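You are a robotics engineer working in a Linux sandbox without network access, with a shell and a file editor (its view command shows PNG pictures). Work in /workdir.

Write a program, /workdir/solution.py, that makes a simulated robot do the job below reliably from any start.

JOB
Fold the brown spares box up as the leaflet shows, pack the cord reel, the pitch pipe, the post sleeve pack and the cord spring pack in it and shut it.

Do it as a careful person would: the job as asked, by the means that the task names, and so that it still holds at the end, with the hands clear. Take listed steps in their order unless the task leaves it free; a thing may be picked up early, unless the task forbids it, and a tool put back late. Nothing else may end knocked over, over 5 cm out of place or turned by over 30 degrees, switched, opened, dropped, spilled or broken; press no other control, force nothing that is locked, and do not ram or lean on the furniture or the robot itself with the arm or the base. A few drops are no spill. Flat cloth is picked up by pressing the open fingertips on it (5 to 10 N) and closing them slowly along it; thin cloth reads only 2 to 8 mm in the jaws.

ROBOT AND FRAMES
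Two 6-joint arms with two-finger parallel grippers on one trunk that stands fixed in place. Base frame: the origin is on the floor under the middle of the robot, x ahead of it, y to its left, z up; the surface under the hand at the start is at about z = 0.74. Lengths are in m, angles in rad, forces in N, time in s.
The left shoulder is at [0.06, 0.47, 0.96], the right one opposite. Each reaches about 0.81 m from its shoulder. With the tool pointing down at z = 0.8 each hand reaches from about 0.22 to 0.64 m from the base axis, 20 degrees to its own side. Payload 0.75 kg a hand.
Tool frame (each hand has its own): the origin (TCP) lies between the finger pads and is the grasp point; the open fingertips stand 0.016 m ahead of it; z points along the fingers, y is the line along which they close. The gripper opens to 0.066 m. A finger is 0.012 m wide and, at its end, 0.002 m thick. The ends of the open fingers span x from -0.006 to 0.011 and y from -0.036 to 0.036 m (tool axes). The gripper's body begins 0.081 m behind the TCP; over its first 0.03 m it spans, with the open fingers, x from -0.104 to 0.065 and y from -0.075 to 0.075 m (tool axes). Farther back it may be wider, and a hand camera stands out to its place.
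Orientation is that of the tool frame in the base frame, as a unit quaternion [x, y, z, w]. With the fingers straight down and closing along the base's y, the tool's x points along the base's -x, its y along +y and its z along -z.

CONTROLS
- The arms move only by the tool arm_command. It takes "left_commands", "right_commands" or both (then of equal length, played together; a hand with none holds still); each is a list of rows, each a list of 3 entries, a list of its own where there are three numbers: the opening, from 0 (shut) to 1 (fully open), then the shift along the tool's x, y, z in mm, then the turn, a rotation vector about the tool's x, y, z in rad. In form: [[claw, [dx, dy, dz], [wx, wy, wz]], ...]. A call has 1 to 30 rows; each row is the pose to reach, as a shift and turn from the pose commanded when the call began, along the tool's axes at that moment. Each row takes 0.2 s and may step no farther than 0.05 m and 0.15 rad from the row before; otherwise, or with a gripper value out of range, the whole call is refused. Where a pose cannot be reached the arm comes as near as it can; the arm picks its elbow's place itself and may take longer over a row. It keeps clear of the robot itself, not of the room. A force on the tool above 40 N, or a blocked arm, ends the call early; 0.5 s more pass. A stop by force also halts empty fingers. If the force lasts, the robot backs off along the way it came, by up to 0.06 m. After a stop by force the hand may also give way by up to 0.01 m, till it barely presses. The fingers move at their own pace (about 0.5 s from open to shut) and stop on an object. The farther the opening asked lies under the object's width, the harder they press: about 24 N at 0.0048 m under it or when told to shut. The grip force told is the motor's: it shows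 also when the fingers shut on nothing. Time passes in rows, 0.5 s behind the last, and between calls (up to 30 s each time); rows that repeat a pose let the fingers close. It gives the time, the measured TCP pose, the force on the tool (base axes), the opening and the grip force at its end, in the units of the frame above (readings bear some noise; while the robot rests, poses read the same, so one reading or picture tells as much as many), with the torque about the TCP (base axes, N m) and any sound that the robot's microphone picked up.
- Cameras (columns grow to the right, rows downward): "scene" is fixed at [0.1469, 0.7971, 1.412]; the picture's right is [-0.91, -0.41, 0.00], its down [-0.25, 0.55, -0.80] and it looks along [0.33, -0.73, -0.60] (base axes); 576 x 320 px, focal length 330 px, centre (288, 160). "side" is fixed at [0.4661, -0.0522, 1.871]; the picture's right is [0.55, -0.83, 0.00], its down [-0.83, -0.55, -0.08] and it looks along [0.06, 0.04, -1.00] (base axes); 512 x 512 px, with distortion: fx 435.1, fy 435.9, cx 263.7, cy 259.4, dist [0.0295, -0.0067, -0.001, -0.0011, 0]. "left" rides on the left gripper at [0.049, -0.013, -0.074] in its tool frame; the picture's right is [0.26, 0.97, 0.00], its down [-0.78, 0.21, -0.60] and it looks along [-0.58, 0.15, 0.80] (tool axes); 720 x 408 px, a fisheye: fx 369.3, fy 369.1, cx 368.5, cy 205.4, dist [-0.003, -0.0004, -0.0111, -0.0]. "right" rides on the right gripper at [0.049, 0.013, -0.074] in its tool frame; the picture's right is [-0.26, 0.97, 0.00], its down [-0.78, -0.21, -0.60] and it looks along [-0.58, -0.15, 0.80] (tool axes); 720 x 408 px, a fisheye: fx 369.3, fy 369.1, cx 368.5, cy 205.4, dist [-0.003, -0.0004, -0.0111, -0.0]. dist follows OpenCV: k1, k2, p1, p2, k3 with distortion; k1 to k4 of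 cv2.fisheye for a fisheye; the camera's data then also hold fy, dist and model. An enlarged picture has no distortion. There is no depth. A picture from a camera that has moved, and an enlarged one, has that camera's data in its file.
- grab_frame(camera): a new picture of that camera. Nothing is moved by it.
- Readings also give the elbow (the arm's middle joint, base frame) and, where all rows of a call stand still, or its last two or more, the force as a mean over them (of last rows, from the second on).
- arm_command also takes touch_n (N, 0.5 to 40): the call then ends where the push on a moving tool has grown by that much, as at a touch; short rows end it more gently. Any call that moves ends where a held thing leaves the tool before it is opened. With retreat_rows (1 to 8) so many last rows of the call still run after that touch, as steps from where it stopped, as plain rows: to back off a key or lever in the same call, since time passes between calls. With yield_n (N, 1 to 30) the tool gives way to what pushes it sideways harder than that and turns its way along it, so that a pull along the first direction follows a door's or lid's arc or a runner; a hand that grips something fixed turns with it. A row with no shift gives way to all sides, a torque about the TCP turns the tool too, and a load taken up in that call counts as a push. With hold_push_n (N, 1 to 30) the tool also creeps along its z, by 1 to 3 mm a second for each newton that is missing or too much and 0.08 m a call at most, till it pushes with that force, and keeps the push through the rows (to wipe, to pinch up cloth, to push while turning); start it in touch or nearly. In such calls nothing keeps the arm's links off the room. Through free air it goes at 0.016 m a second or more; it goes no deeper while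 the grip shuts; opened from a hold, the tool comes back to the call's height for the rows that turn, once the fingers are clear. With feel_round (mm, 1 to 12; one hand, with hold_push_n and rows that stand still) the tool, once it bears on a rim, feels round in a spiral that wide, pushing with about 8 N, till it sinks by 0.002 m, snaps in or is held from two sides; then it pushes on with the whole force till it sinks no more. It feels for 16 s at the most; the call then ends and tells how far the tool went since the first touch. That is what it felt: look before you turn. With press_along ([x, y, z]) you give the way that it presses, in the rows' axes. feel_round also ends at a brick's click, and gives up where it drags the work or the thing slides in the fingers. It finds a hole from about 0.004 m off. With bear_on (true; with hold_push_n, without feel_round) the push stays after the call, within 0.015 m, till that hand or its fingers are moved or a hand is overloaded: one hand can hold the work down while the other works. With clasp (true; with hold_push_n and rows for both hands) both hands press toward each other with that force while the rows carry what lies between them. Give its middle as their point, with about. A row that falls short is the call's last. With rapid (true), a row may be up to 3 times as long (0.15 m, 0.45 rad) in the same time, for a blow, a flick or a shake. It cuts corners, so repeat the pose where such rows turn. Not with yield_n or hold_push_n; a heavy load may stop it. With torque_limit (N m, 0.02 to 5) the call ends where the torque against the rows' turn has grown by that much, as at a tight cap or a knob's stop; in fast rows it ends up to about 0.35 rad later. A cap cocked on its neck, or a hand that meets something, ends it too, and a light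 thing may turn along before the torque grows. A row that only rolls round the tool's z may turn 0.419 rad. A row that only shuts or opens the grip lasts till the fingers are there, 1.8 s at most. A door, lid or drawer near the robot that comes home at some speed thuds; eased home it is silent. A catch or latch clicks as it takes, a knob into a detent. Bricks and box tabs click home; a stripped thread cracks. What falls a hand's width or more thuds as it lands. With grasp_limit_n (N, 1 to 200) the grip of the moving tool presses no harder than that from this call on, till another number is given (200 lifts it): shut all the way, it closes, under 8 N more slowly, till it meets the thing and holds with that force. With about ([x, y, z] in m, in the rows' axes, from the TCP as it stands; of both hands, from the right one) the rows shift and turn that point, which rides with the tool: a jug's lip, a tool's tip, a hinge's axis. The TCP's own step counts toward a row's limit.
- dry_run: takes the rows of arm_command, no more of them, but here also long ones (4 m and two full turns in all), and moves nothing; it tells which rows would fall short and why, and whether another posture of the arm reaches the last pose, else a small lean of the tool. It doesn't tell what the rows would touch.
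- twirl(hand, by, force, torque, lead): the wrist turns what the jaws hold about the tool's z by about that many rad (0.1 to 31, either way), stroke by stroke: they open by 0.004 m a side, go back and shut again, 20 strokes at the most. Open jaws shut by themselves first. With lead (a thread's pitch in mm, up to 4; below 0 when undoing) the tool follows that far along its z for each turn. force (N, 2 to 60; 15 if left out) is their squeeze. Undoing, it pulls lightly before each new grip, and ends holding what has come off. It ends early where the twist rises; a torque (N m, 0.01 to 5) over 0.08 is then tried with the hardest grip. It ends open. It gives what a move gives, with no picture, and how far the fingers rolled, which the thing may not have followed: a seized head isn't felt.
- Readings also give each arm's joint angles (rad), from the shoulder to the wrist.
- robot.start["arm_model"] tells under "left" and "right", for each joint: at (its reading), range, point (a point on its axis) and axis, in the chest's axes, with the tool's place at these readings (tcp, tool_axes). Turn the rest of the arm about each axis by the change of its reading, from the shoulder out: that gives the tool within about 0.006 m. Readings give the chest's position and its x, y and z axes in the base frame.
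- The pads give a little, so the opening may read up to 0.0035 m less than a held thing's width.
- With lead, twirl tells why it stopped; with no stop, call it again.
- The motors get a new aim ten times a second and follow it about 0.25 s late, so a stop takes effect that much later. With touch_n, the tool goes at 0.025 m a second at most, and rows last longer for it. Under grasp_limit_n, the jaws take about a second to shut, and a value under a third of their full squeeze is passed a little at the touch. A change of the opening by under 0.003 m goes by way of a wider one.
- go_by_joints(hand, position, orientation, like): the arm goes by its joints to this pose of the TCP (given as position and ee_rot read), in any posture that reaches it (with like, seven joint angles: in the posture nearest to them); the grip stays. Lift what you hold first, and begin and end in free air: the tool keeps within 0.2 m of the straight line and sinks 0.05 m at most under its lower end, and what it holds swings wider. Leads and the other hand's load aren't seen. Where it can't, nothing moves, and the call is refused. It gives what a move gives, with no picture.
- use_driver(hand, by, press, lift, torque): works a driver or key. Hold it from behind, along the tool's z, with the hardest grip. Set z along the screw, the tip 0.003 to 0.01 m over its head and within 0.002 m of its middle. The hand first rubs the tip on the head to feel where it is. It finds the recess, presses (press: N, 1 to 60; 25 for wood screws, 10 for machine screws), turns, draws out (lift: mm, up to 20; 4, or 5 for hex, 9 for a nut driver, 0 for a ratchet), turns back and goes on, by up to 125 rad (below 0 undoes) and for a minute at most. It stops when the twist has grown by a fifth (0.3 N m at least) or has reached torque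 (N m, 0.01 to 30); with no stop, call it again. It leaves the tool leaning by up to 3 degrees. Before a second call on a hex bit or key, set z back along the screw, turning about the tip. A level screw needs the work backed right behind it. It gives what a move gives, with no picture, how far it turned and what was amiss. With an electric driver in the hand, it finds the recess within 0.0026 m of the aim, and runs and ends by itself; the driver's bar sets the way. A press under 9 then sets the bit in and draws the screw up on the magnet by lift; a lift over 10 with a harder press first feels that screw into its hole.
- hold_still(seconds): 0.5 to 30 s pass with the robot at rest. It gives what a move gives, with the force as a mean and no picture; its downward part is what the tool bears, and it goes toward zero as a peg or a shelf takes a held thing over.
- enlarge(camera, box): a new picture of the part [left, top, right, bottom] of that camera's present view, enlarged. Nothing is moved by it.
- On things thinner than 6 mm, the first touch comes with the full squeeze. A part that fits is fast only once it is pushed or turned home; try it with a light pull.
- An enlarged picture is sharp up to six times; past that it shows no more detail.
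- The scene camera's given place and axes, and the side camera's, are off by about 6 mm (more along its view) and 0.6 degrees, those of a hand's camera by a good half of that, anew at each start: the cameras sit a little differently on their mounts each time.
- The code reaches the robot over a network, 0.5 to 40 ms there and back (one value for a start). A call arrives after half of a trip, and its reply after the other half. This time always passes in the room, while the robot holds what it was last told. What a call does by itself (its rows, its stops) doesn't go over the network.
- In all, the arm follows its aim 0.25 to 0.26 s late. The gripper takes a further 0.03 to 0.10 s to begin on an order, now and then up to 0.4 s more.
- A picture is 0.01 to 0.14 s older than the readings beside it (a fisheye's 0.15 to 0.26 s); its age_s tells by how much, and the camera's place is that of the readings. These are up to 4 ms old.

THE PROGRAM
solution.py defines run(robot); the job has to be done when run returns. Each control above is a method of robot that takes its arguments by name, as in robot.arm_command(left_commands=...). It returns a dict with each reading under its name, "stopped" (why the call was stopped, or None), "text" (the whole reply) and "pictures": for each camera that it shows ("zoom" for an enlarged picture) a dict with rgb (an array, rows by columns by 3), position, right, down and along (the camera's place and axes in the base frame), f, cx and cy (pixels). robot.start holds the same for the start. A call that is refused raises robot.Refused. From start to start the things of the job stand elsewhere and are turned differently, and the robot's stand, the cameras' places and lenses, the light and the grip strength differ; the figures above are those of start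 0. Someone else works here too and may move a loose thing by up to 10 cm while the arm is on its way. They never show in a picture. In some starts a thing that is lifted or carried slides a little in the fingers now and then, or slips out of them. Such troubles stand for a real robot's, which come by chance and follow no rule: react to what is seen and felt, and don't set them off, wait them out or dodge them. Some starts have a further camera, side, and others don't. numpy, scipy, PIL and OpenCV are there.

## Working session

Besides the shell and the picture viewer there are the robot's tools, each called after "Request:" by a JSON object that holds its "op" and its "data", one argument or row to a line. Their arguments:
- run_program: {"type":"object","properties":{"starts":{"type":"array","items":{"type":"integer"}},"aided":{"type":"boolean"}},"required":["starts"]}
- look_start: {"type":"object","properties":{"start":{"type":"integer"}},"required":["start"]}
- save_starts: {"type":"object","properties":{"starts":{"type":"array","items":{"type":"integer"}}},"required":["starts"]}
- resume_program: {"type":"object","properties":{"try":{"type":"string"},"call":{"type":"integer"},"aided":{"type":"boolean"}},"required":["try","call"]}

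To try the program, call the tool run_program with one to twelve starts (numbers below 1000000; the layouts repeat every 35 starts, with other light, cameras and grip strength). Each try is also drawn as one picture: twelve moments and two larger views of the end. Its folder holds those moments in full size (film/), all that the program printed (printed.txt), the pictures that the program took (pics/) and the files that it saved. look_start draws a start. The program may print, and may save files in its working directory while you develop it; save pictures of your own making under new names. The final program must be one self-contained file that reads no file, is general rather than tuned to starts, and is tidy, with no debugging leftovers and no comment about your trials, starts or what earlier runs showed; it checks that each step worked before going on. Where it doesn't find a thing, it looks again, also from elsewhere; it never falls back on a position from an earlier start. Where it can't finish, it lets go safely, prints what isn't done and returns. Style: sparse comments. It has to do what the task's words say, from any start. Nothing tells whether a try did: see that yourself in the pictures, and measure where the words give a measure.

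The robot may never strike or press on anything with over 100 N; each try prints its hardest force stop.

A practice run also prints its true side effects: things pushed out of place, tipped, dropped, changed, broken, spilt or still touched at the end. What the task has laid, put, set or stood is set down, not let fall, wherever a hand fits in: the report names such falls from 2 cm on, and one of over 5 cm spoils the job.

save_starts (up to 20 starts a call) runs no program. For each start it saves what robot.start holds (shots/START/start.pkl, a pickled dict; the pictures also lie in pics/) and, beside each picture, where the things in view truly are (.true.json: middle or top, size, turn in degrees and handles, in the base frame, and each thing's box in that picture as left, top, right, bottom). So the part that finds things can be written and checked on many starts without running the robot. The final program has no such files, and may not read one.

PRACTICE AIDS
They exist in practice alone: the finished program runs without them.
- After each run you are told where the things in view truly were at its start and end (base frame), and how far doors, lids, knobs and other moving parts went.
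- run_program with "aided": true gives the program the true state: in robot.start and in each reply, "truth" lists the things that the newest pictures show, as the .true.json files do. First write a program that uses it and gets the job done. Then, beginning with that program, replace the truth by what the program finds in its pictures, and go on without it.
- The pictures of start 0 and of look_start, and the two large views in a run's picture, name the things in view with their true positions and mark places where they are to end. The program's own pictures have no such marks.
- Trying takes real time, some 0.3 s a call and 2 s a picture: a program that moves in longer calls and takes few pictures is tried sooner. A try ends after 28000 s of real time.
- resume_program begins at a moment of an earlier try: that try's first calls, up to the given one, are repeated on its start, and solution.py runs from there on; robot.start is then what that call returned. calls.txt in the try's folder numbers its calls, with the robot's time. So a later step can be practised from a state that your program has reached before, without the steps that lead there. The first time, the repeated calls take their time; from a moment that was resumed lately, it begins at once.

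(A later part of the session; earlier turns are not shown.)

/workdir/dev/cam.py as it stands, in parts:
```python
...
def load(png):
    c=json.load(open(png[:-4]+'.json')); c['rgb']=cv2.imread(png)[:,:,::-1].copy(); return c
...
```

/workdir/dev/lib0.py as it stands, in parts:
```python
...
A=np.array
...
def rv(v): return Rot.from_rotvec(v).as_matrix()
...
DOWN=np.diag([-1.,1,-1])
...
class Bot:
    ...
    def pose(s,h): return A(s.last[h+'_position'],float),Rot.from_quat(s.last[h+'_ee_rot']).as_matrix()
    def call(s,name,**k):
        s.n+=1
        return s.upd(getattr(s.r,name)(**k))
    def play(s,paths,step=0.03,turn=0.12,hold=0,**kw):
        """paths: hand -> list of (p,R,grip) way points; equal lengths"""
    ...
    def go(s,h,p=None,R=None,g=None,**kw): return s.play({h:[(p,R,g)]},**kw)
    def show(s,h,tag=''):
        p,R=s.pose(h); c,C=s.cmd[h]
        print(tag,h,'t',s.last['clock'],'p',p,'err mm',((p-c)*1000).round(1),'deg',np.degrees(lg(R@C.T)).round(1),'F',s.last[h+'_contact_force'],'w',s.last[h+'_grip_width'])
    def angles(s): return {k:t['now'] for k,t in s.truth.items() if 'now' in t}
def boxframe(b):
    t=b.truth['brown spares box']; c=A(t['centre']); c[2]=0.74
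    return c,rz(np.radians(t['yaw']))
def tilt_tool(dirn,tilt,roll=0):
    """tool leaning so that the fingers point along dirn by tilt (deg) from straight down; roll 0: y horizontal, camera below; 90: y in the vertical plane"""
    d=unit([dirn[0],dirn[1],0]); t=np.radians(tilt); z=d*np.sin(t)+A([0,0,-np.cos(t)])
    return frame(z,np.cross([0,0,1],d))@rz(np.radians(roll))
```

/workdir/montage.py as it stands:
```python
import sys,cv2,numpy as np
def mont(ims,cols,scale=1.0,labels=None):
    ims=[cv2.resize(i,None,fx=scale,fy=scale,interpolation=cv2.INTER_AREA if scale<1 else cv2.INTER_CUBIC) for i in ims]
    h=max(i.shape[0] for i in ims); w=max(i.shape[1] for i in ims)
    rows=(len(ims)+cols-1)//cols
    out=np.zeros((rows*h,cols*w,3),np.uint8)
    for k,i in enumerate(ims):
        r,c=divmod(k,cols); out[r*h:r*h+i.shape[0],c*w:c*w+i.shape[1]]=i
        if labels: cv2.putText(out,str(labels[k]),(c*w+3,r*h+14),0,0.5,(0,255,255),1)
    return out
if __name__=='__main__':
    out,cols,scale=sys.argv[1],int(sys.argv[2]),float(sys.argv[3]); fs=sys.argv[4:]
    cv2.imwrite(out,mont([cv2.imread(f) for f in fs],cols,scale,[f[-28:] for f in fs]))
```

View /workdir/v/m.png

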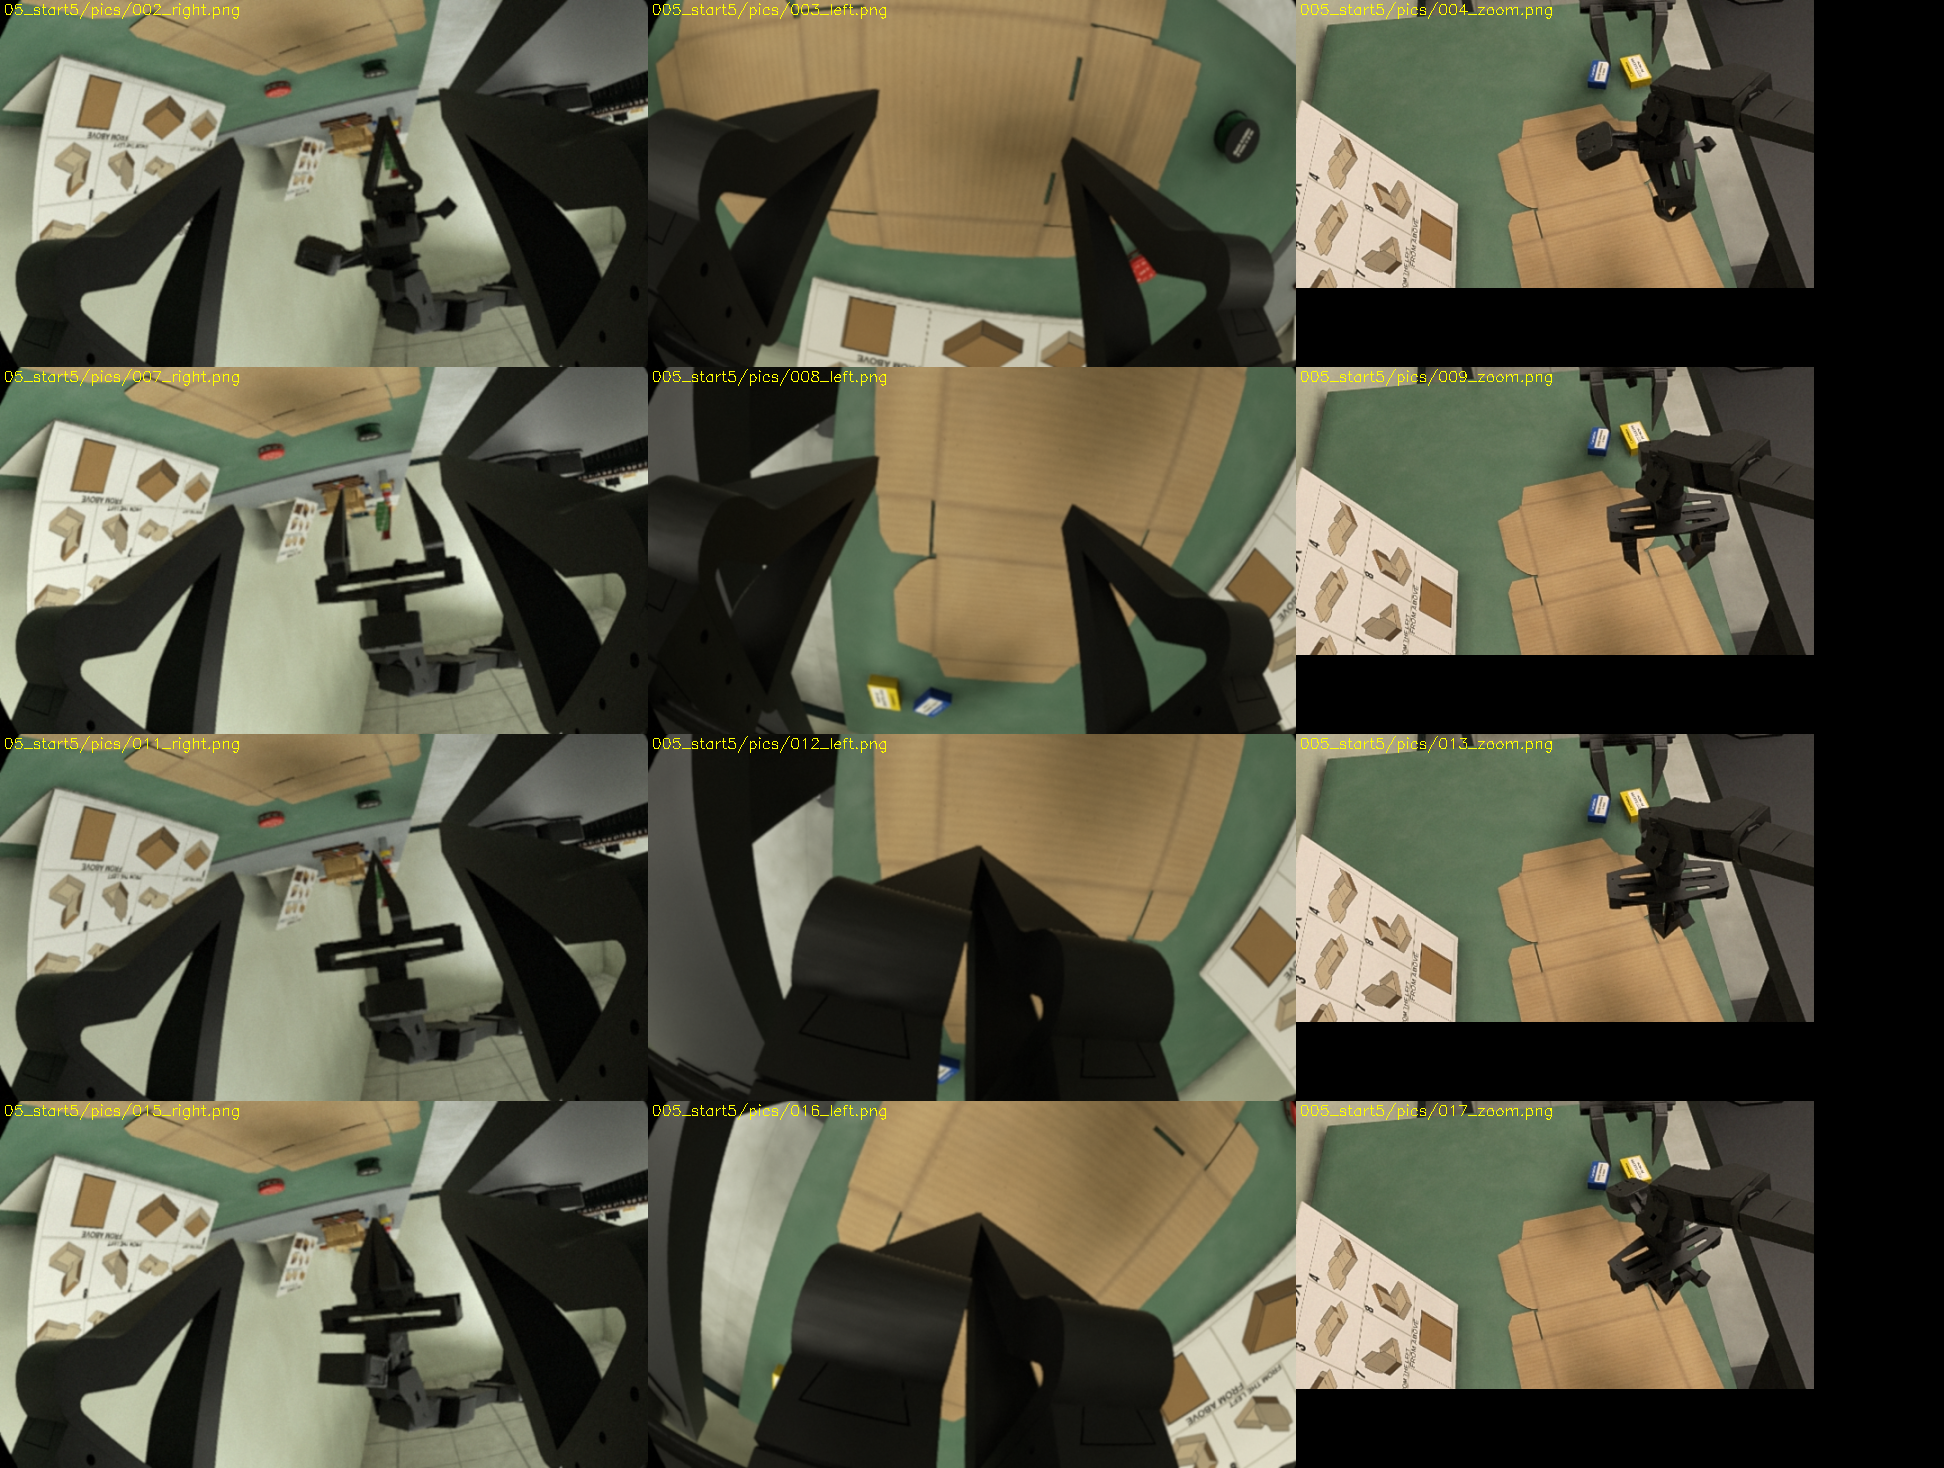

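```bash
cd /workdir; cat > solution.py <<'E'
import sys; sys.path.insert(0,'/workdir/dev')
from lib0 import *
def run(robot):
    b=Bot(robot)
    r=b.play({'left':[([0.35,0.08,0.9],DOWN,1)],'right':[([0.35,-0.15,0.96],tilt_tool([0,1,0],55),1)]})
    def shot():
        b.call('enlarge',camera='right',box=[310,40,550,280]); pickle.dump(b.pose('left'),open('pose%d.pkl'%b.n,'wb'))
    shot()
    b.go('left',None,tilt_tool([0,-1,0],0),0,hold=3); shot()
    c,B=boxframe(b); W=lambda x,y,z:c+B@A([x,y,z])*1e-3
    ex,ey=B[:,0],B[:,1]
    RL=tilt_tool(W(0,170,0)-A([0.06,0.47,0]),30)
    RR=tilt_tool(-ey,45,90)
    b.play({'left':[(W(0,170,60)-0.016*RL[:,2],RL,0)],'right':[(W(0,360,40)-0.016*RR[:,2],RR,0)]})
    b.show('left'); b.show('right')
    b.go('left',W(0,170,-10)-0.016*RL[:,2],touch_n=4); b.show('left')
    b.go('left',b.cmd['left'][0]-[0,0,0.008]); b.show('left')
    b.go('right',W(0,360,-15)-0.016*RR[:,2],touch_n=3); b.show('right')
    p0=b.cmd['right'][0]
    for k in range(1,8):
        b.go('right',p0-ey*0.005*k-[0,0,0.002],step=0.003); b.show('right')
        b.call('grab_frame',camera='right'); print(b.angles().get('lid flap'),b.angles().get('lid'),b.truth['brown spares box']['centre'])
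    p0=b.cmd['right'][0]
    for k in range(1,5):
        b.go('right',p0+[0,0,0.004*k],step=0.003); b.show('right')
        b.call('grab_frame',camera='right'); print(b.angles().get('lid flap'),b.angles().get('lid'),b.truth['brown spares box']['centre'])
E
```

```text
(no output)
```

Request:
{"op": "run_program", "data": {
  "starts": [5],
  "aided": true
}}

```text
start 5: the program ran to its end; ended at 26 s after 30 calls; force stops 0; side effects: none; picture: runs/006_start5/film.png
truly, at the start (base frame, m): brown spares box middle [0.419, 0.119, 0.741], turned -172.0 degrees; cord reel middle [0.348, 0.378, 0.751], turned 176.0 degrees; brown spares box inside top [0.419, 0.117, 0.743], turned -172.0 degrees; pitch pipe middle [0.539, 0.362, 0.749], turned -23.0 degrees; post sleeve pack middle [0.317, -0.304, 0.75], turned -81.0 degrees; cord spring pack middle [0.388, -0.306, 0.749], turned -107.0 degrees; brown spares box right lid wing middle [0.34, -0.117, 0.741], turned to 0.0 degrees (shut 90.0, open 0.0); brown spares box right back ear middle [0.314, -0.009, 0.741], turned to 0.0 degrees (shut 90.0, open 0.0); brown spares box lid middle [0.45, -0.098, 0.741], turned to 0.0 degrees (shut 90.0, open 0.0); brown spares box back wall middle [0.435, 0.008, 0.741], turned to -0.0 degrees (shut 90.0, open 0.0); brown spares box front wall middle [0.403, 0.23, 0.741], turned to -0.0 degrees (shut 90.0, open 0.0); brown spares box wall top middle [0.398, 0.259, 0.741], turned to -0.0 degrees (shut 90.0, open 0.0); brown spares box right front ear middle [0.282, 0.213, 0.741], turned to -0.0 degrees (shut 90.0, open 0.0); brown spares box inner wall middle [0.394, 0.287, 0.741], turned to -0.0 degrees (shut 90.0, open 0.0); brown spares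 box lid flap middle [0.465, -0.199, 0.741], turned to 0.0 degrees (shut 90.0, open 0.0); brown spares box right side middle [0.298, 0.102, 0.741], turned to 0.0 degrees (shut 90.0, open 0.0)
truly, at the end (base frame, m): brown spares box middle [0.419, 0.119, 0.741], turned -172.0 degrees; cord reel middle [0.348, 0.378, 0.751], turned 176.0 degrees; brown spares box inside top [0.419, 0.117, 0.743], turned -172.0 degrees; pitch pipe middle [0.539, 0.362, 0.749], turned -23.0 degrees; post sleeve pack middle [0.317, -0.304, 0.75], turned -81.0 degrees; cord spring pack middle [0.388, -0.306, 0.749], turned -107.0 degrees; brown spares box back wall middle [0.435, 0.008, 0.741], turned to -0.0 degrees (shut 90.0, open 0.0); brown spares box lid flap middle [0.465, -0.199, 0.741], turned to 0.0 degrees (shut 90.0, open 0.0); brown spares box lid middle [0.45, -0.098, 0.741], turned to 0.0 degrees (shut 90.0, open 0.0); brown spares box right lid wing middle [0.34, -0.117, 0.741], turned to 0.0 degrees (shut 90.0, open 0.0); brown spares box left lid wing middle [0.561, -0.085, 0.741], turned to 0.0 degrees (shut 90.0, open 0.0); brown spares box right back ear middle [0.314, -0.009, 0.741], turned to 0.0 degrees (shut 90.0, open 0.0); brown spares box left back ear middle [0.555, 0.026, 0.741], turned to 0.0 degrees (shut 90.0, open 0.0); brown spares box right side middle [0.298, 0.102, 0.741], turned to 0.0 degrees (shut 90.0, open 0.0); brown spares box left side middle [0.54, 0.137, 0.741], turned to 0.0 degrees (shut 90.0, open 0.0); brown spares box front wall middle [0.403, 0.23, 0.741], turned to -0.0 degrees (shut 90.0, open 0.0)
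truly, parts that move: brown spares box right lid wing turns from 90 (shut) to 0 (open) degrees: 0 at the start, 0 to 0 on the way, 0 at the end; brown spares box right back ear turns from 90 (shut) to 0 (open) degrees: 0 at the start, 0 to 0 on the way, 0 at the end; brown spares box lid turns from 90 (shut) to 0 (open) degrees: 0 at the start, 0 to 0 on the way, 0 at the end; brown spares box back wall turns from 90 (shut) to 0 (open) degrees: -0 at the start, -0 to -0 on the way, -0 at the end; brown spares box front wall turns from 90 (shut) to 0 (open) degrees: -0 at the start, -0 to -0 on the way, -0 at the end; brown spares box wall top turns from 90 (shut) to 0 (open) degrees: -0 at the start, -0 to -0 on the way, -0 at the end; brown spares box right front ear turns from 90 (shut) to 0 (open) degrees: -0 at the start, -0 to -0 on the way, -0 at the end; brown spares box inner wall turns from 90 (shut) to 0 (open) degrees: -0 at the start, -0 to -0 on the way, -0 at the end
 left t 10.7 p [ 0.4384 -0.0395  0.8156] err mm [0.5 3.4 1.7] deg [ 0.7  0.3 -0.2] F [-5.6, 8.4, 1.7] w 0.0
 right t 10.7 p [ 0.4678 -0.2445  0.7952] err mm [-2.9  4.2  3.9] deg [ 0.8 -0.3  0.4] F [-9.1, -1.4, 2.0] w 0.0
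STOP stopped in row 3 (left hand): the force on the tool changed by as much as was asked; the commanded pose now lies on the row's line, as far along as the tool got
 left t 13.4 p [ 0.4365 -0.0397  0.7642] err mm [0. 0. 0.] deg [0. 0. 0.] F [-3.2, 5.0, -1.2] w 0.0
 left t 14.2 p [ 0.4376 -0.0414  0.7653] err mm [ 1.1 -1.7  9.1] deg [-0.6 -0.3  0.1] F [0.4, -0.1, -0.4] w 0.0
STOP stopped in row 1 (right hand): the force on the tool changed by as much as was asked; the commanded pose now lies on the row's line, as far along as the tool got
 right t 15.3 p [ 0.4687 -0.245   0.7921] err mm [0. 0. 0.] deg [0. 0. 0.] F [-1.1, 0.2, -1.7] w 0.0
 right t 16.2 p [ 0.4673 -0.2411  0.7922] err mm [-0.7 -1.1  2.1] deg [ 0.  -0.   0.4] F [-3.4, -1.5, 0.8] w 0.0
0.0 0.0 [0.419, 0.119, 0.741]
 right t 17.1 p [ 0.4663 -0.2364  0.7924] err mm [-1.  -1.3  2.3] deg [ 0.  -0.1  0.5] F [-1.8, -1.3, 0.2] w 0.0
0.0 0.0 [0.419, 0.119, 0.741]
 right t 18.1 p [ 0.4658 -0.2314  0.7925] err mm [-0.8 -1.3  2.4] deg [ 0.1 -0.2  0.4] F [-2.2, -1.2, 1.2] w 0.0
0.0 0.0 [0.419, 0.119, 0.741]
 right t 19.0 p [ 0.4646 -0.2267  0.7925] err mm [-1.3 -1.5  2.4] deg [ 0.  -0.1  0.5] F [-5.0, -1.1, 1.5] w 0.0
0.0 0.0 [0.419, 0.119, 0.741]
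 right t 20.0 p [ 0.4637 -0.2219  0.7929] err mm [-1.5 -1.7  2.8] deg [ 0.  -0.   0.4] F [-4.5, -2.1, 2.2] w 0.0
0.0 0.0 [0.419, 0.119, 0.741]
 right t 20.9 p [ 0.4631 -0.2173  0.793 ] err mm [-1.4 -2.   2.9] deg [ 0.  -0.   0.4] F [-6.5, -2.3, 1.7] w 0.0
0.0 0.0 [0.419, 0.119, 0.741]
 right t 21.8 p [ 0.4629 -0.212   0.794 ] err mm [-0.9 -1.7  3.9] deg [ 0.  -0.1  0.5] F [-4.8, -1.5, 1.5] w 0.0
0.0 0.0 [0.419, 0.119, 0.741]
 right t 22.8 p [ 0.463  -0.2118  0.7941] err mm [-0.8 -1.5  0. ] deg [0.  0.2 0.1] F [-0.7, -1.4, -1.5] w 0.0
0.0 0.0 [0.419, 0.119, 0.741]
 right t 23.7 p [ 0.4626 -0.212   0.7938] err mm [-1.2 -1.7 -4.3] deg [-0.1  0.5 -0. ] F [1.6, 0.8, -4.2] w 0.0
0.0 0.0 [0.419, 0.119, 0.741]
 right t 24.6 p [ 0.462  -0.2122  0.7938] err mm [-1.8 -1.9 -8.3] deg [-0.4  0.7  0.1] F [4.5, 0.4, -4.4] w 0.0
0.0 0.0 [0.419, 0.119, 0.741]
 right t 25.6 p [ 0.4618 -0.2121  0.7968] err mm [-2.  -1.8 -9.3] deg [-0.4  0.8  0. ] F [3.5, 1.5, -4.5] w 0.0
0.0 0.0 [0.419, 0.119, 0.741]
```

```bash
cd /workdir; d=$(ls -d runs/* | tail -1); head -12 $d/printed.txt; python3 montage.py v/m.png 2 1.4 $(ls $d/pics/*zoom.png)
```

```text
 left t 10.7 p [ 0.4384 -0.0395  0.8156] err mm [0.5 3.4 1.7] deg [ 0.7  0.3 -0.2] F [-5.6, 8.4, 1.7] w 0.0
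 right t 10.7 p [ 0.4678 -0.2445  0.7952] err mm [-2.9  4.2  3.9] deg [ 0.8 -0.3  0.4] F [-9.1, -1.4, 2.0] w 0.0
STOP stopped in row 3 (left hand): the force on the tool changed by as much as was asked; the commanded pose now lies on the row's line, as far along as the tool got
 left t 13.4 p [ 0.4365 -0.0397  0.7642] err mm [0. 0. 0.] deg [0. 0. 0.] F [-3.2, 5.0, -1.2] w 0.0
 left t 14.2 p [ 0.4376 -0.0414  0.7653] err mm [ 1.1 -1.7  9.1] deg [-0.6 -0.3  0.1] F [0.4, -0.1, -0.4] w 0.0
STOP stopped in row 1 (right hand): the force on the tool changed by as much as was asked; the commanded pose now lies on the row's line, as far along as the tool got
 right t 15.3 p [ 0.4687 -0.245   0.7921] err mm [0. 0. 0.] deg [0. 0. 0.] F [-1.1, 0.2, -1.7] w 0.0
 right t 16.2 p [ 0.4673 -0.2411  0.7922] err mm [-0.7 -1.1  2.1] deg [ 0.  -0.   0.4] F [-3.4, -1.5, 0.8] w 0.0
0.0 0.0 [0.419, 0.119, 0.741]
 right t 17.1 p [ 0.4663 -0.2364  0.7924] err mm [-1.  -1.3  2.3] deg [ 0.  -0.1  0.5] F [-1.8, -1.3, 0.2] w 0.0
0.0 0.0 [0.419, 0.119, 0.741]
 right t 18.1 p [ 0.4658 -0.2314  0.7925] err mm [-0.8 -1.3  2.4] deg [ 0.1 -0.2  0.4] F [-2.2, -1.2, 1.2] w 0.0
```

View /workdir/v/m.png

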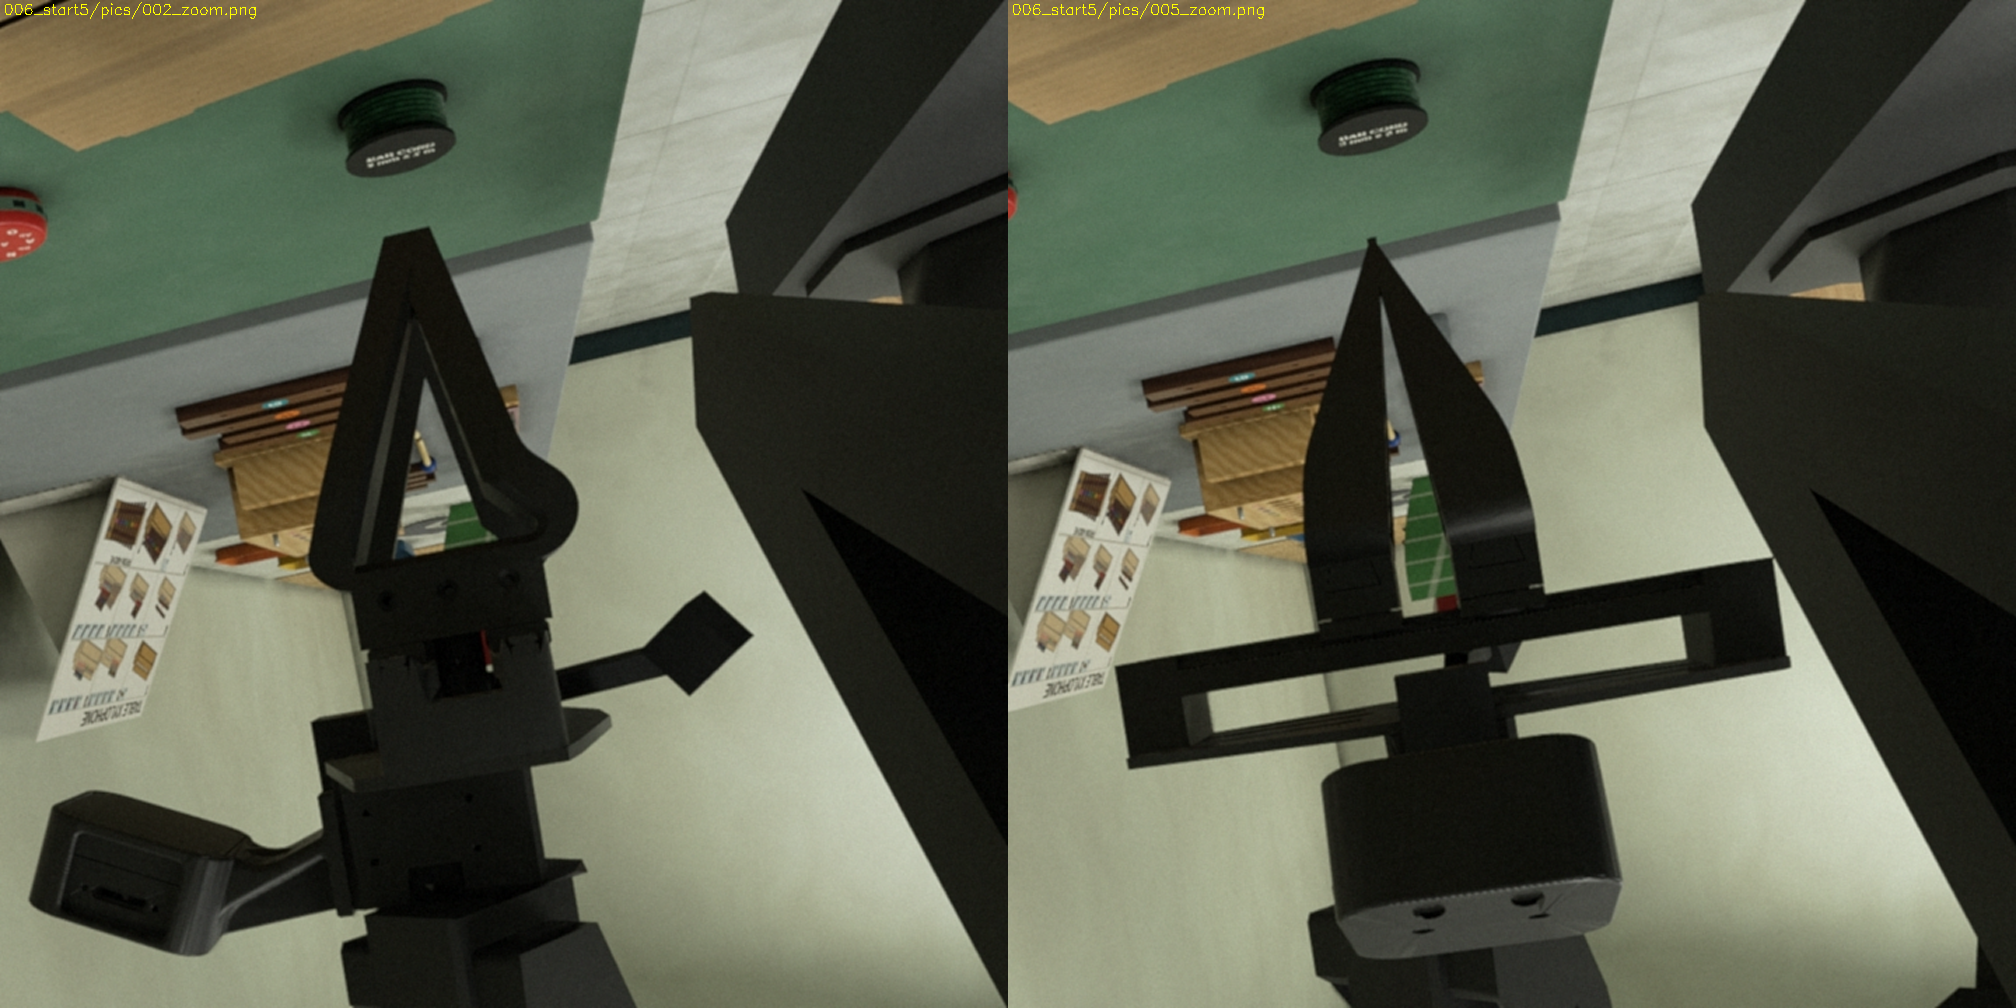

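```bash
cd /workdir; cat >> dev/lib0.py <<'E'
import sys,io
def quiet():
    """send prints to log.txt so the tool's reply stays short"""
    sys.stdout=open('log.txt','w',buffering=1)
def ang(b,*names):
    a=b.angles(); t=b.truth['brown spares box']
    return ' '.join(f"{n}={a.get(n)}" for n in names)+f" box {t['centre']} {t['yaw']} {t['tilt']}"
E
cat > solution.py <<'E'
import sys; sys.path.insert(0,'/workdir/dev')
from lib0 import *
def run(robot):
    quiet(); b=Bot(robot)
    c,B=boxframe(b); W=lambda x,y,z:c+B@A([x,y,z])*1e-3
    ex,ey=B[:,0],B[:,1]
    RL=tilt_tool(W(0,170,0)-A([0.06,0.47,0]),30)
    RR=tilt_tool(-ey,45,90)
    b.play({'left':[(W(0,170,60)-0.016*RL[:,2],RL,0)],'right':[(W(0,360,40)-0.016*RR[:,2],RR,0)]})
    b.show('left'); b.show('right')
    for z in (10,0,-10,-20):
        b.play({'left':[(W(0,170,z)-0.016*RL[:,2],RL,0)],'right':[(W(0,360,max(z,-10))-0.016*RR[:,2],RR,0)]},step=0.01)
        b.show('left'); b.show('right')
    p0=b.cmd['right'][0]
    for k in range(1,9):
        b.go('right',p0-ey*0.005*k,step=0.003); b.show('right')
        b.call('grab_frame',camera='right'); print(ang(b,'lid flap','lid'))
    p0=b.cmd['right'][0]
    for k in range(1,6):
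        b.go('right',p0+[0,0,0.006*k],step=0.003); b.show('right')
        b.call('grab_frame',camera='right'); print(ang(b,'lid flap','lid'))
E
```

```text
(no output)
```

Request:
{"op": "run_program", "data": {
  "starts": [5],
  "aided": true
}}

```text
start 5: the program ran to its end; ended at 21 s after 31 calls; force stops 1, the hardest at 40 N; side effects: spares box lid is still touched; picture: runs/007_start5/film.png
truly, at the start (base frame, m): brown spares box middle [0.419, 0.119, 0.741], turned -172.0 degrees; cord reel middle [0.348, 0.378, 0.751], turned 176.0 degrees; brown spares box inside top [0.419, 0.117, 0.743], turned -172.0 degrees; pitch pipe middle [0.539, 0.362, 0.749], turned -23.0 degrees; post sleeve pack middle [0.317, -0.304, 0.75], turned -81.0 degrees; cord spring pack middle [0.388, -0.306, 0.749], turned -107.0 degrees; brown spares box right lid wing middle [0.34, -0.117, 0.741], turned to 0.0 degrees (shut 90.0, open 0.0); brown spares box right back ear middle [0.314, -0.009, 0.741], turned to 0.0 degrees (shut 90.0, open 0.0); brown spares box lid middle [0.45, -0.098, 0.741], turned to 0.0 degrees (shut 90.0, open 0.0); brown spares box back wall middle [0.435, 0.008, 0.741], turned to -0.0 degrees (shut 90.0, open 0.0); brown spares box front wall middle [0.403, 0.23, 0.741], turned to -0.0 degrees (shut 90.0, open 0.0); brown spares box wall top middle [0.398, 0.259, 0.741], turned to -0.0 degrees (shut 90.0, open 0.0); brown spares box right front ear middle [0.282, 0.213, 0.741], turned to -0.0 degrees (shut 90.0, open 0.0); brown spares box inner wall middle [0.394, 0.287, 0.741], turned to -0.0 degrees (shut 90.0, open 0.0); brown spares box lid flap middle [0.465, -0.199, 0.741], turned to 0.0 degrees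 (shut 90.0, open 0.0); brown spares box right side middle [0.298, 0.102, 0.741], turned to 0.0 degrees (shut 90.0, open 0.0)
truly, at the end (base frame, m): brown spares box middle [0.426, 0.111, 0.742], turned -171.0 degrees; cord reel middle [0.348, 0.378, 0.751], turned 176.0 degrees; brown spares box inside top [0.427, 0.11, 0.743], turned -171.0 degrees; pitch pipe middle [0.539, 0.362, 0.749], turned -23.0 degrees; post sleeve pack middle [0.317, -0.304, 0.75], turned -81.0 degrees; cord spring pack middle [0.388, -0.306, 0.749], turned -107.0 degrees; brown spares box lid flap middle [0.478, -0.206, 0.742], turned to 0.0 degrees (shut 90.0, open 0.0); brown spares box back wall middle [0.444, 0.001, 0.742], turned to -0.0 degrees (shut 90.0, open 0.0); brown spares box lid middle [0.461, -0.105, 0.741], turned to 0.0 degrees (shut 90.0, open 0.0); brown spares box left lid wing middle [0.572, -0.091, 0.742], turned to 0.2 degrees (shut 90.0, open 0.0); brown spares box left back ear middle [0.565, 0.02, 0.742], turned to 0.0 degrees (shut 90.0, open 0.0); brown spares box right lid wing middle [0.351, -0.126, 0.742], turned to 0.2 degrees (shut 90.0, open 0.0); brown spares box right back ear middle [0.324, -0.018, 0.742], turned to 0.0 degrees (shut 90.0, open 0.0); brown spares box left side middle [0.547, 0.131, 0.742], turned to 0.0 degrees (shut 90.0, open 0.0); brown spares box right side middle [0.306, 0.092, 0.742], turned to 0.0 degrees (shut 90.0, open 0.0); brown spares box front wall middle [0.409, 0.222, 0.741], turned to 0.0 degrees (shut 90.0, open 0.0)
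truly, parts that move: brown spares box right lid wing turns from 90 (shut) to 0 (open) degrees: 0 at the start, 0 to 0.2 on the way, 0.2 at the end; brown spares box right back ear turns from 90 (shut) to 0 (open) degrees: 0 at the start, 0 to 0 on the way, 0 at the end; brown spares box lid turns from 90 (shut) to 0 (open) degrees: 0 at the start, 0 to 0.1 on the way, 0 at the end; brown spares box back wall turns from 90 (shut) to 0 (open) degrees: -0 at the start, -0.1 to -0 on the way, -0 at the end; brown spares box front wall turns from 90 (shut) to 0 (open) degrees: -0 at the start, -0 to -0 on the way, 0 at the end; brown spares box wall top turns from 90 (shut) to 0 (open) degrees: -0 at the start, -0 to -0 on the way, -0 at the end; brown spares box right front ear turns from 90 (shut) to 0 (open) degrees: -0 at the start, -0 to -0 on the way, -0 at the end; brown spares box inner wall turns from 90 (shut) to 0 (open) degrees: -0 at the start, -0 to -0 on the way, -0 at the end
```

```bash
cd /workdir; d=$(ls -d runs/* | tail -1); cat $d/log.txt; python3 montage.py v/m.png 4 0.6 $(ls $d/pics/*right.png | tail -12)
```

```text
 left t 3.5 p [ 0.4381 -0.0386  0.8162] err mm [0.2 4.3 2.3] deg [ 0.4 -0.1  0.2] F [-6.0, 7.9, 1.1] w 0.0
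 right t 3.5 p [ 0.467  -0.2448  0.7949] err mm [-3.7  3.9  3.6] deg [ 0.5  0.1 -0. ] F [-7.3, -1.1, 2.8] w 0.0
 left t 5.1 p [ 0.4379 -0.0394  0.7664] err mm [-0.   3.5  2.5] deg [ 0.3 -0.   0.1] F [-5.2, 7.2, 2.5] w 0.0
 right t 5.1 p [ 0.467  -0.2447  0.7664] err mm [-3.7  4.   5.1] deg [0.9 0.2 0. ] F [-7.4, -2.1, 4.0] w 0.0
 left t 6.0 p [ 0.4403 -0.0431  0.7636] err mm [ 2.4 -0.2  9.7] deg [-0.4 -0.6  0.1] F [-6.7, 9.5, 9.3] w 0.0
 right t 6.0 p [ 0.4668 -0.2448  0.756 ] err mm [-3.9  3.9  4.7] deg [0.9 0.3 0.2] F [-7.6, -1.8, 4.5] w 0.0
 left t 6.9 p [ 0.4426 -0.0462  0.7631] err mm [ 4.7 -3.3 19.2] deg [-1.  -1.1  0.1] F [-8.1, 10.0, 14.5] w 0.0
 right t 6.9 p [ 0.4677 -0.2446  0.749 ] err mm [-3.   4.1  7.7] deg [1.  0.1 0.3] F [-12.0, -4.2, 11.5] w 0.0
 left t 7.8 p [ 0.4452 -0.0496  0.7631] err mm [ 7.3 -6.7 29.2] deg [-1.9 -1.7  0.1] F [-8.6, 12.3, 19.7] w 0.0
 right t 7.8 p [ 0.4678 -0.2446  0.7489] err mm [-2.9  4.1  7.6] deg [1.  0.1 0.3] F [-11.0, -4.3, 10.5] w 0.0
 right t 8.7 p [ 0.4689 -0.2439  0.7489] err mm [-1.1 -0.2  7.6] deg [1.3 0.1 0.1] F [-12.3, -8.6, 13.0] w 0.0
lid flap=0.0 lid=0.1 box [0.425, 0.109, 0.742] -172.0 0
 right t 9.7 p [ 0.4696 -0.2428  0.7487] err mm [ 0.3 -4.   7.4] deg [ 1.1  0.1 -0.3] F [-10.5, -10.9, 14.0] w 0.0
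lid flap=0.0 lid=0.1 box [0.426, 0.109, 0.742] -172.0 0
 right t 10.6 p [ 0.4709 -0.2412  0.7486] err mm [ 2.3 -7.4  7.3] deg [ 1.1  0.1 -0.5] F [-11.9, -14.8, 15.4] w 0.0
lid flap=0.0 lid=0.1 box [0.426, 0.109, 0.742] -172.0 0
 right t 11.5 p [ 0.4713 -0.2407  0.7485] err mm [  3.4 -11.8   7.2] deg [ 1.1  0.1 -0.9] F [-12.3, -19.6, 17.2] w 0.0
lid flap=-0.0 lid=0.1 box [0.426, 0.109, 0.742] -171.0 0
 right t 12.5 p [ 0.4717 -0.2406  0.7486] err mm [  4.5 -16.7   7.3] deg [ 0.9  0.2 -1.1] F [-14.9, -24.6, 20.7] w 0.0
lid flap=-0.0 lid=0.1 box [0.426, 0.109, 0.741] -171.0 0
 right t 13.4 p [ 0.4726 -0.24    0.7487] err mm [  6.1 -21.    7.4] deg [ 0.7  0.2 -1.2] F [-11.5, -27.4, 21.2] w 0.0
lid flap=-0.0 lid=0.1 box [0.426, 0.11, 0.742] -171.0 0
 right t 14.3 p [ 0.4743 -0.2388  0.7488] err mm [  8.5 -24.8   7.5] deg [ 0.5 -0.  -1.6] F [-11.3, -29.5, 21.0] w 0.0
lid flap=-0.0 lid=0.1 box [0.426, 0.11, 0.741] -171.0 0
STOP stopped in row 2 (right hand): the force on the tool passed its limit at 40 N (the readings are from after the stop); the commanded pose is now the measured one
 right t 15.4 p [ 0.4752 -0.2381  0.749 ] err mm [0. 0. 0.] deg [0. 0. 0.] F [0.3, 0.7, 1.7] w 0.0
lid flap=0.0 lid=0.0 box [0.426, 0.111, 0.742] -171.0 0
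 right t 16.6 p [ 0.475  -0.2384  0.749 ] err mm [-0.2 -0.3 -6. ] deg [-0.   0.3 -0.2] F [4.8, 0.3, -1.9] w 0.0
lid flap=0.0 lid=0.0 box [0.426, 0.111, 0.742] -171.0 0
 right t 17.7 p [ 0.4733 -0.2391  0.7515] err mm [-1.9 -1.  -9.5] deg [-0.3  0.8 -0.1] F [7.4, 1.7, -5.7] w 0.0
lid flap=0.0 lid=0.0 box [0.426, 0.111, 0.742] -171.0 0
 right t 18.9 p [ 0.4727 -0.2391  0.7565] err mm [ -2.5  -1.  -10.5] deg [-0.3  0.9 -0. ] F [6.3, 1.7, -5.2] w 0.0
lid flap=0.0 lid=0.0 box [0.426, 0.111, 0.742] -171.0 0
 right t 20.0 p [ 0.4736 -0.239   0.7633] err mm [-1.6 -0.9 -9.7] deg [-0.3  0.7  0.1] F [8.0, 2.0, -5.0] w 0.0
lid flap=0.0 lid=0.0 box [0.426, 0.111, 0.742] -171.0 0
 right t 21.1 p [ 0.474  -0.2387  0.7688] err mm [ -1.2  -0.6 -10.2] deg [-0.3  0.9 -0. ] F [6.3, 1.3, -6.0] w 0.0
lid flap=0.0 lid=0.0 box [0.426, 0.111, 0.742] -171.0 0
```

View /workdir/v/m.png

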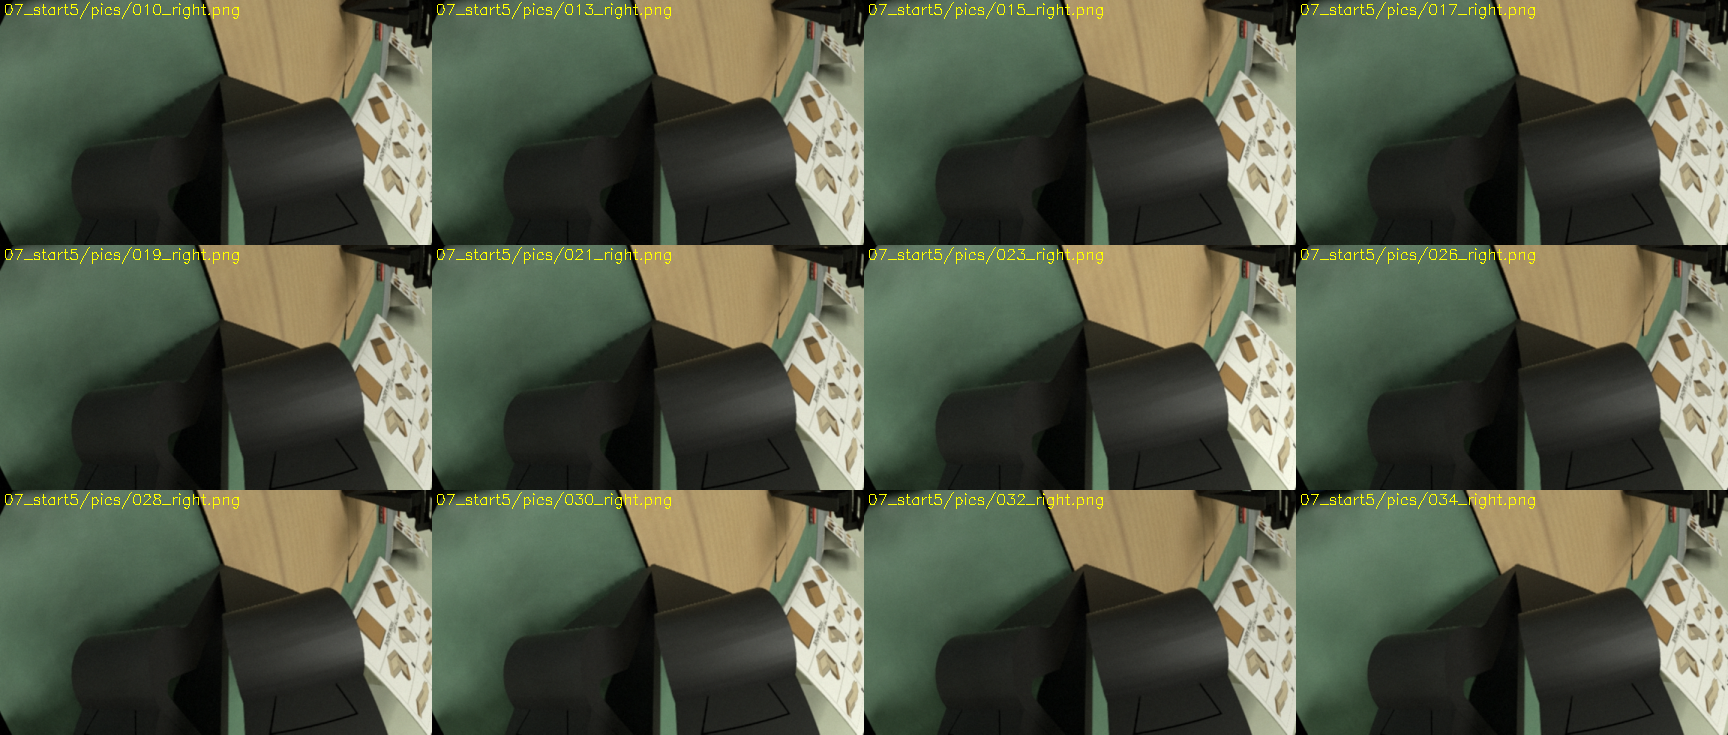

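```bash
cd /workdir; cat > dev/kin.py <<'E'
import numpy as np
from scipy.spatial.transform import Rotation as Rot
A=np.array
L1,L2,L3,OFF=0.3059,0.3,0.1997,0.1974
SH={'left':A([0.06,0.47,0.96]),'right':A([0.06,-0.47,0.96])}
SG={'left':A([-1,1,1,-1,1,-1.]),'right':A([1,1,1,1,1,1.])}
LO=A([-3.054,-1.815,0.035,-3.054,-1.832,-3.054]); HI=A([3.054,1.221,3.106,3.054,2.199,3.054])
def Rz(a): c,s=np.cos(a),np.sin(a); return A([[c,-s,0],[s,c,0],[0,0,1]])
def Ry(a): c,s=np.cos(a),np.sin(a); return A([[c,0,s],[0,1,0],[-s,0,c]])
def readq(h,r): q=A(r[h+'_joint angles']); return q[[0,1,3,4,5,6]]*SG[h]
def chain(h,q):
    R1=Rz(q[0]); s=SH[h]; e=s+R1@Ry(q[1]+OFF)[:,2]*L1
    R3=R1@Ry(q[1]+q[2]); w=e+R3[:,2]*L2
    R4=R3@Rz(q[3]); R5=R4@Ry(q[4]); R6=R5@Rz(q[5])
    return [s,s,e,w,w,w],[R1[:,2],R1[:,1],R1[:,1],R3[:,2],R4[:,1],R5[:,2]],w+R6[:,2]*L3,R6
def fk(h,q): return chain(h,q)[2:]
def jac(h,q):
    P,Ax,p,R=chain(h,q); return A([np.r_[np.cross(a,p-o),a] for o,a in zip(P,Ax)]).T
def ik(h,p,R,near=None):
    w=p-R[:,2]*L3-SH[h]; q0=np.arctan2(w[1],w[0]); r=np.hypot(w[0],w[1]); d=np.hypot(r,w[2])
    c=(d*d-L1*L1-L2*L2)/(2*L1*L2)
    if c>1: return None
    el=np.arccos(c); up=np.arctan2(r,w[2])-np.arctan2(L2*np.sin(el),L1+L2*c)
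    q1=up-OFF; q2=el+OFF
    M=(Rz(q0)@Ry(q1+q2)).T@R
    q4=np.arccos(np.clip(M[2,2],-1,1)); q3=np.arctan2(M[1,2],M[0,2]); q5=np.arctan2(M[2,1],-M[2,0])
    wrap=lambda a:(a+np.pi)%(2*np.pi)-np.pi
    sols=[A([q0,q1,q2,q3,q4,q5]),A([q0,q1,q2,wrap(q3+np.pi),-q4,wrap(q5+np.pi)])]
    if near is None: return sols[0]
    return min(sols,key=lambda s:np.abs(s-near).sum())
E
python3 - <<'E'
import sys; sys.path.insert(0,'/workdir/dev')
from kin import *
import pickle
np.set_printoptions(precision=4,suppress=True)
for s in (0,1,2):
    d=pickle.load(open(f'/workdir/shots/{s}/start.pkl','rb'))
    for h in SH:
        q=readq(h,d); p,R=fk(h,q); R0=Rot.from_quat(d[h+'_ee_rot']).as_matrix()
        print(h,q,p-d[h+'_position'],Rot.from_matrix(R.T@R0).as_rotvec(),ik(h,A(d[h+'_position']),R0)-q)
E
cat > solution.py <<'E'
import sys; sys.path.insert(0,'/workdir/dev')
from lib0 import *
import kin
def run(robot):
    quiet(); b=Bot(robot); rng=np.random.default_rng(0); data=[]
    for i in range(14):
        tg={}
        for h,s in(('left',1),('right',-1)):
            while True:
                p=A([rng.uniform(0.28,0.5),s*rng.uniform(0.13,0.3),rng.uniform(0.83,0.92)])
                a=rng.uniform(-2,0.5)*s
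                R=tilt_tool([np.cos(a),np.sin(a),0],rng.uniform(0,45),rng.uniform(-40,40))
                q=kin.ik(h,p,R)
                if q is not None and q[2]>0.5 and q[4]>0.3 and abs(q[5])<2.3 and abs(q[3])<1.5: break
            tg[h]=[(p,R,1)]
        b.play(tg,step=0.045,turn=0.14)
        def rec(kind):
            pic={h:b.call('grab_frame',camera=h)['pictures'][h] for h in kin.SH} if kind==0 else None
            data.append((kind,dict(b.cmd),{k:v for k,v in b.last.items() if k not in('pictures','text')},pic))
        b.play({h:[(None,None,None)] for h in kin.SH},hold=2); rec(0)
        for j in range(3):
            b.play({h:[(b.cmd[h][0]+rng.normal(size=3)*0.008,b.cmd[h][1]@rv(rng.normal(size=3)*0.03),1)] for h in kin.SH},step=0.004,hold=3); rec(1)
    pickle.dump(data,open('data.pkl','wb'))
E
```

```text
left [-0.92   0.365  1.138 -0.002  1.655 -0.916] [-0.0001 -0.0003 -0.0005] [-0.0002 -0.0015 -0.0022] [-0.     -0.0015  0.0007  0.0013 -0.     -0.0021]
right [0.424 0.265 1.475 0.    1.414 0.422] [ 0.0002  0.0001 -0.    ] [ 0.0009 -0.0013  0.    ] [ 0.0007 -0.0015  0.002  -0.0014 -0.0014  0.0009]
left [-0.735  0.234  1.461 -0.     1.457 -0.733] [-0.0002 -0.0003 -0.0002] [-0.001   0.0003 -0.    ] [ 0.0006  0.0004 -0.0011  0.0006  0.0017  0.0005]
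right [1.051 0.26  1.208 0.    1.686 1.049] [-0.      0.0006 -0.0001] [-0.0008 -0.0002  0.002 ] [-0.0008 -0.0025  0.0031  0.0002 -0.0014  0.0012]
left [-0.421  0.188  1.625 -0.     1.339 -0.419] [ 0.0002  0.0001 -0.0002] [-0.0018 -0.0015 -0.    ] [-0.0016 -0.0009  0.0006  0.0023 -0.0004 -0.0021]
right [0.946 0.483 1.077 0.    1.597 0.942] [ 0.0001  0.0001 -0.0002] [-0.0005 -0.001   0.002 ] [ 0.0003 -0.0015  0.002  -0.0005 -0.0014  0.0023]
```

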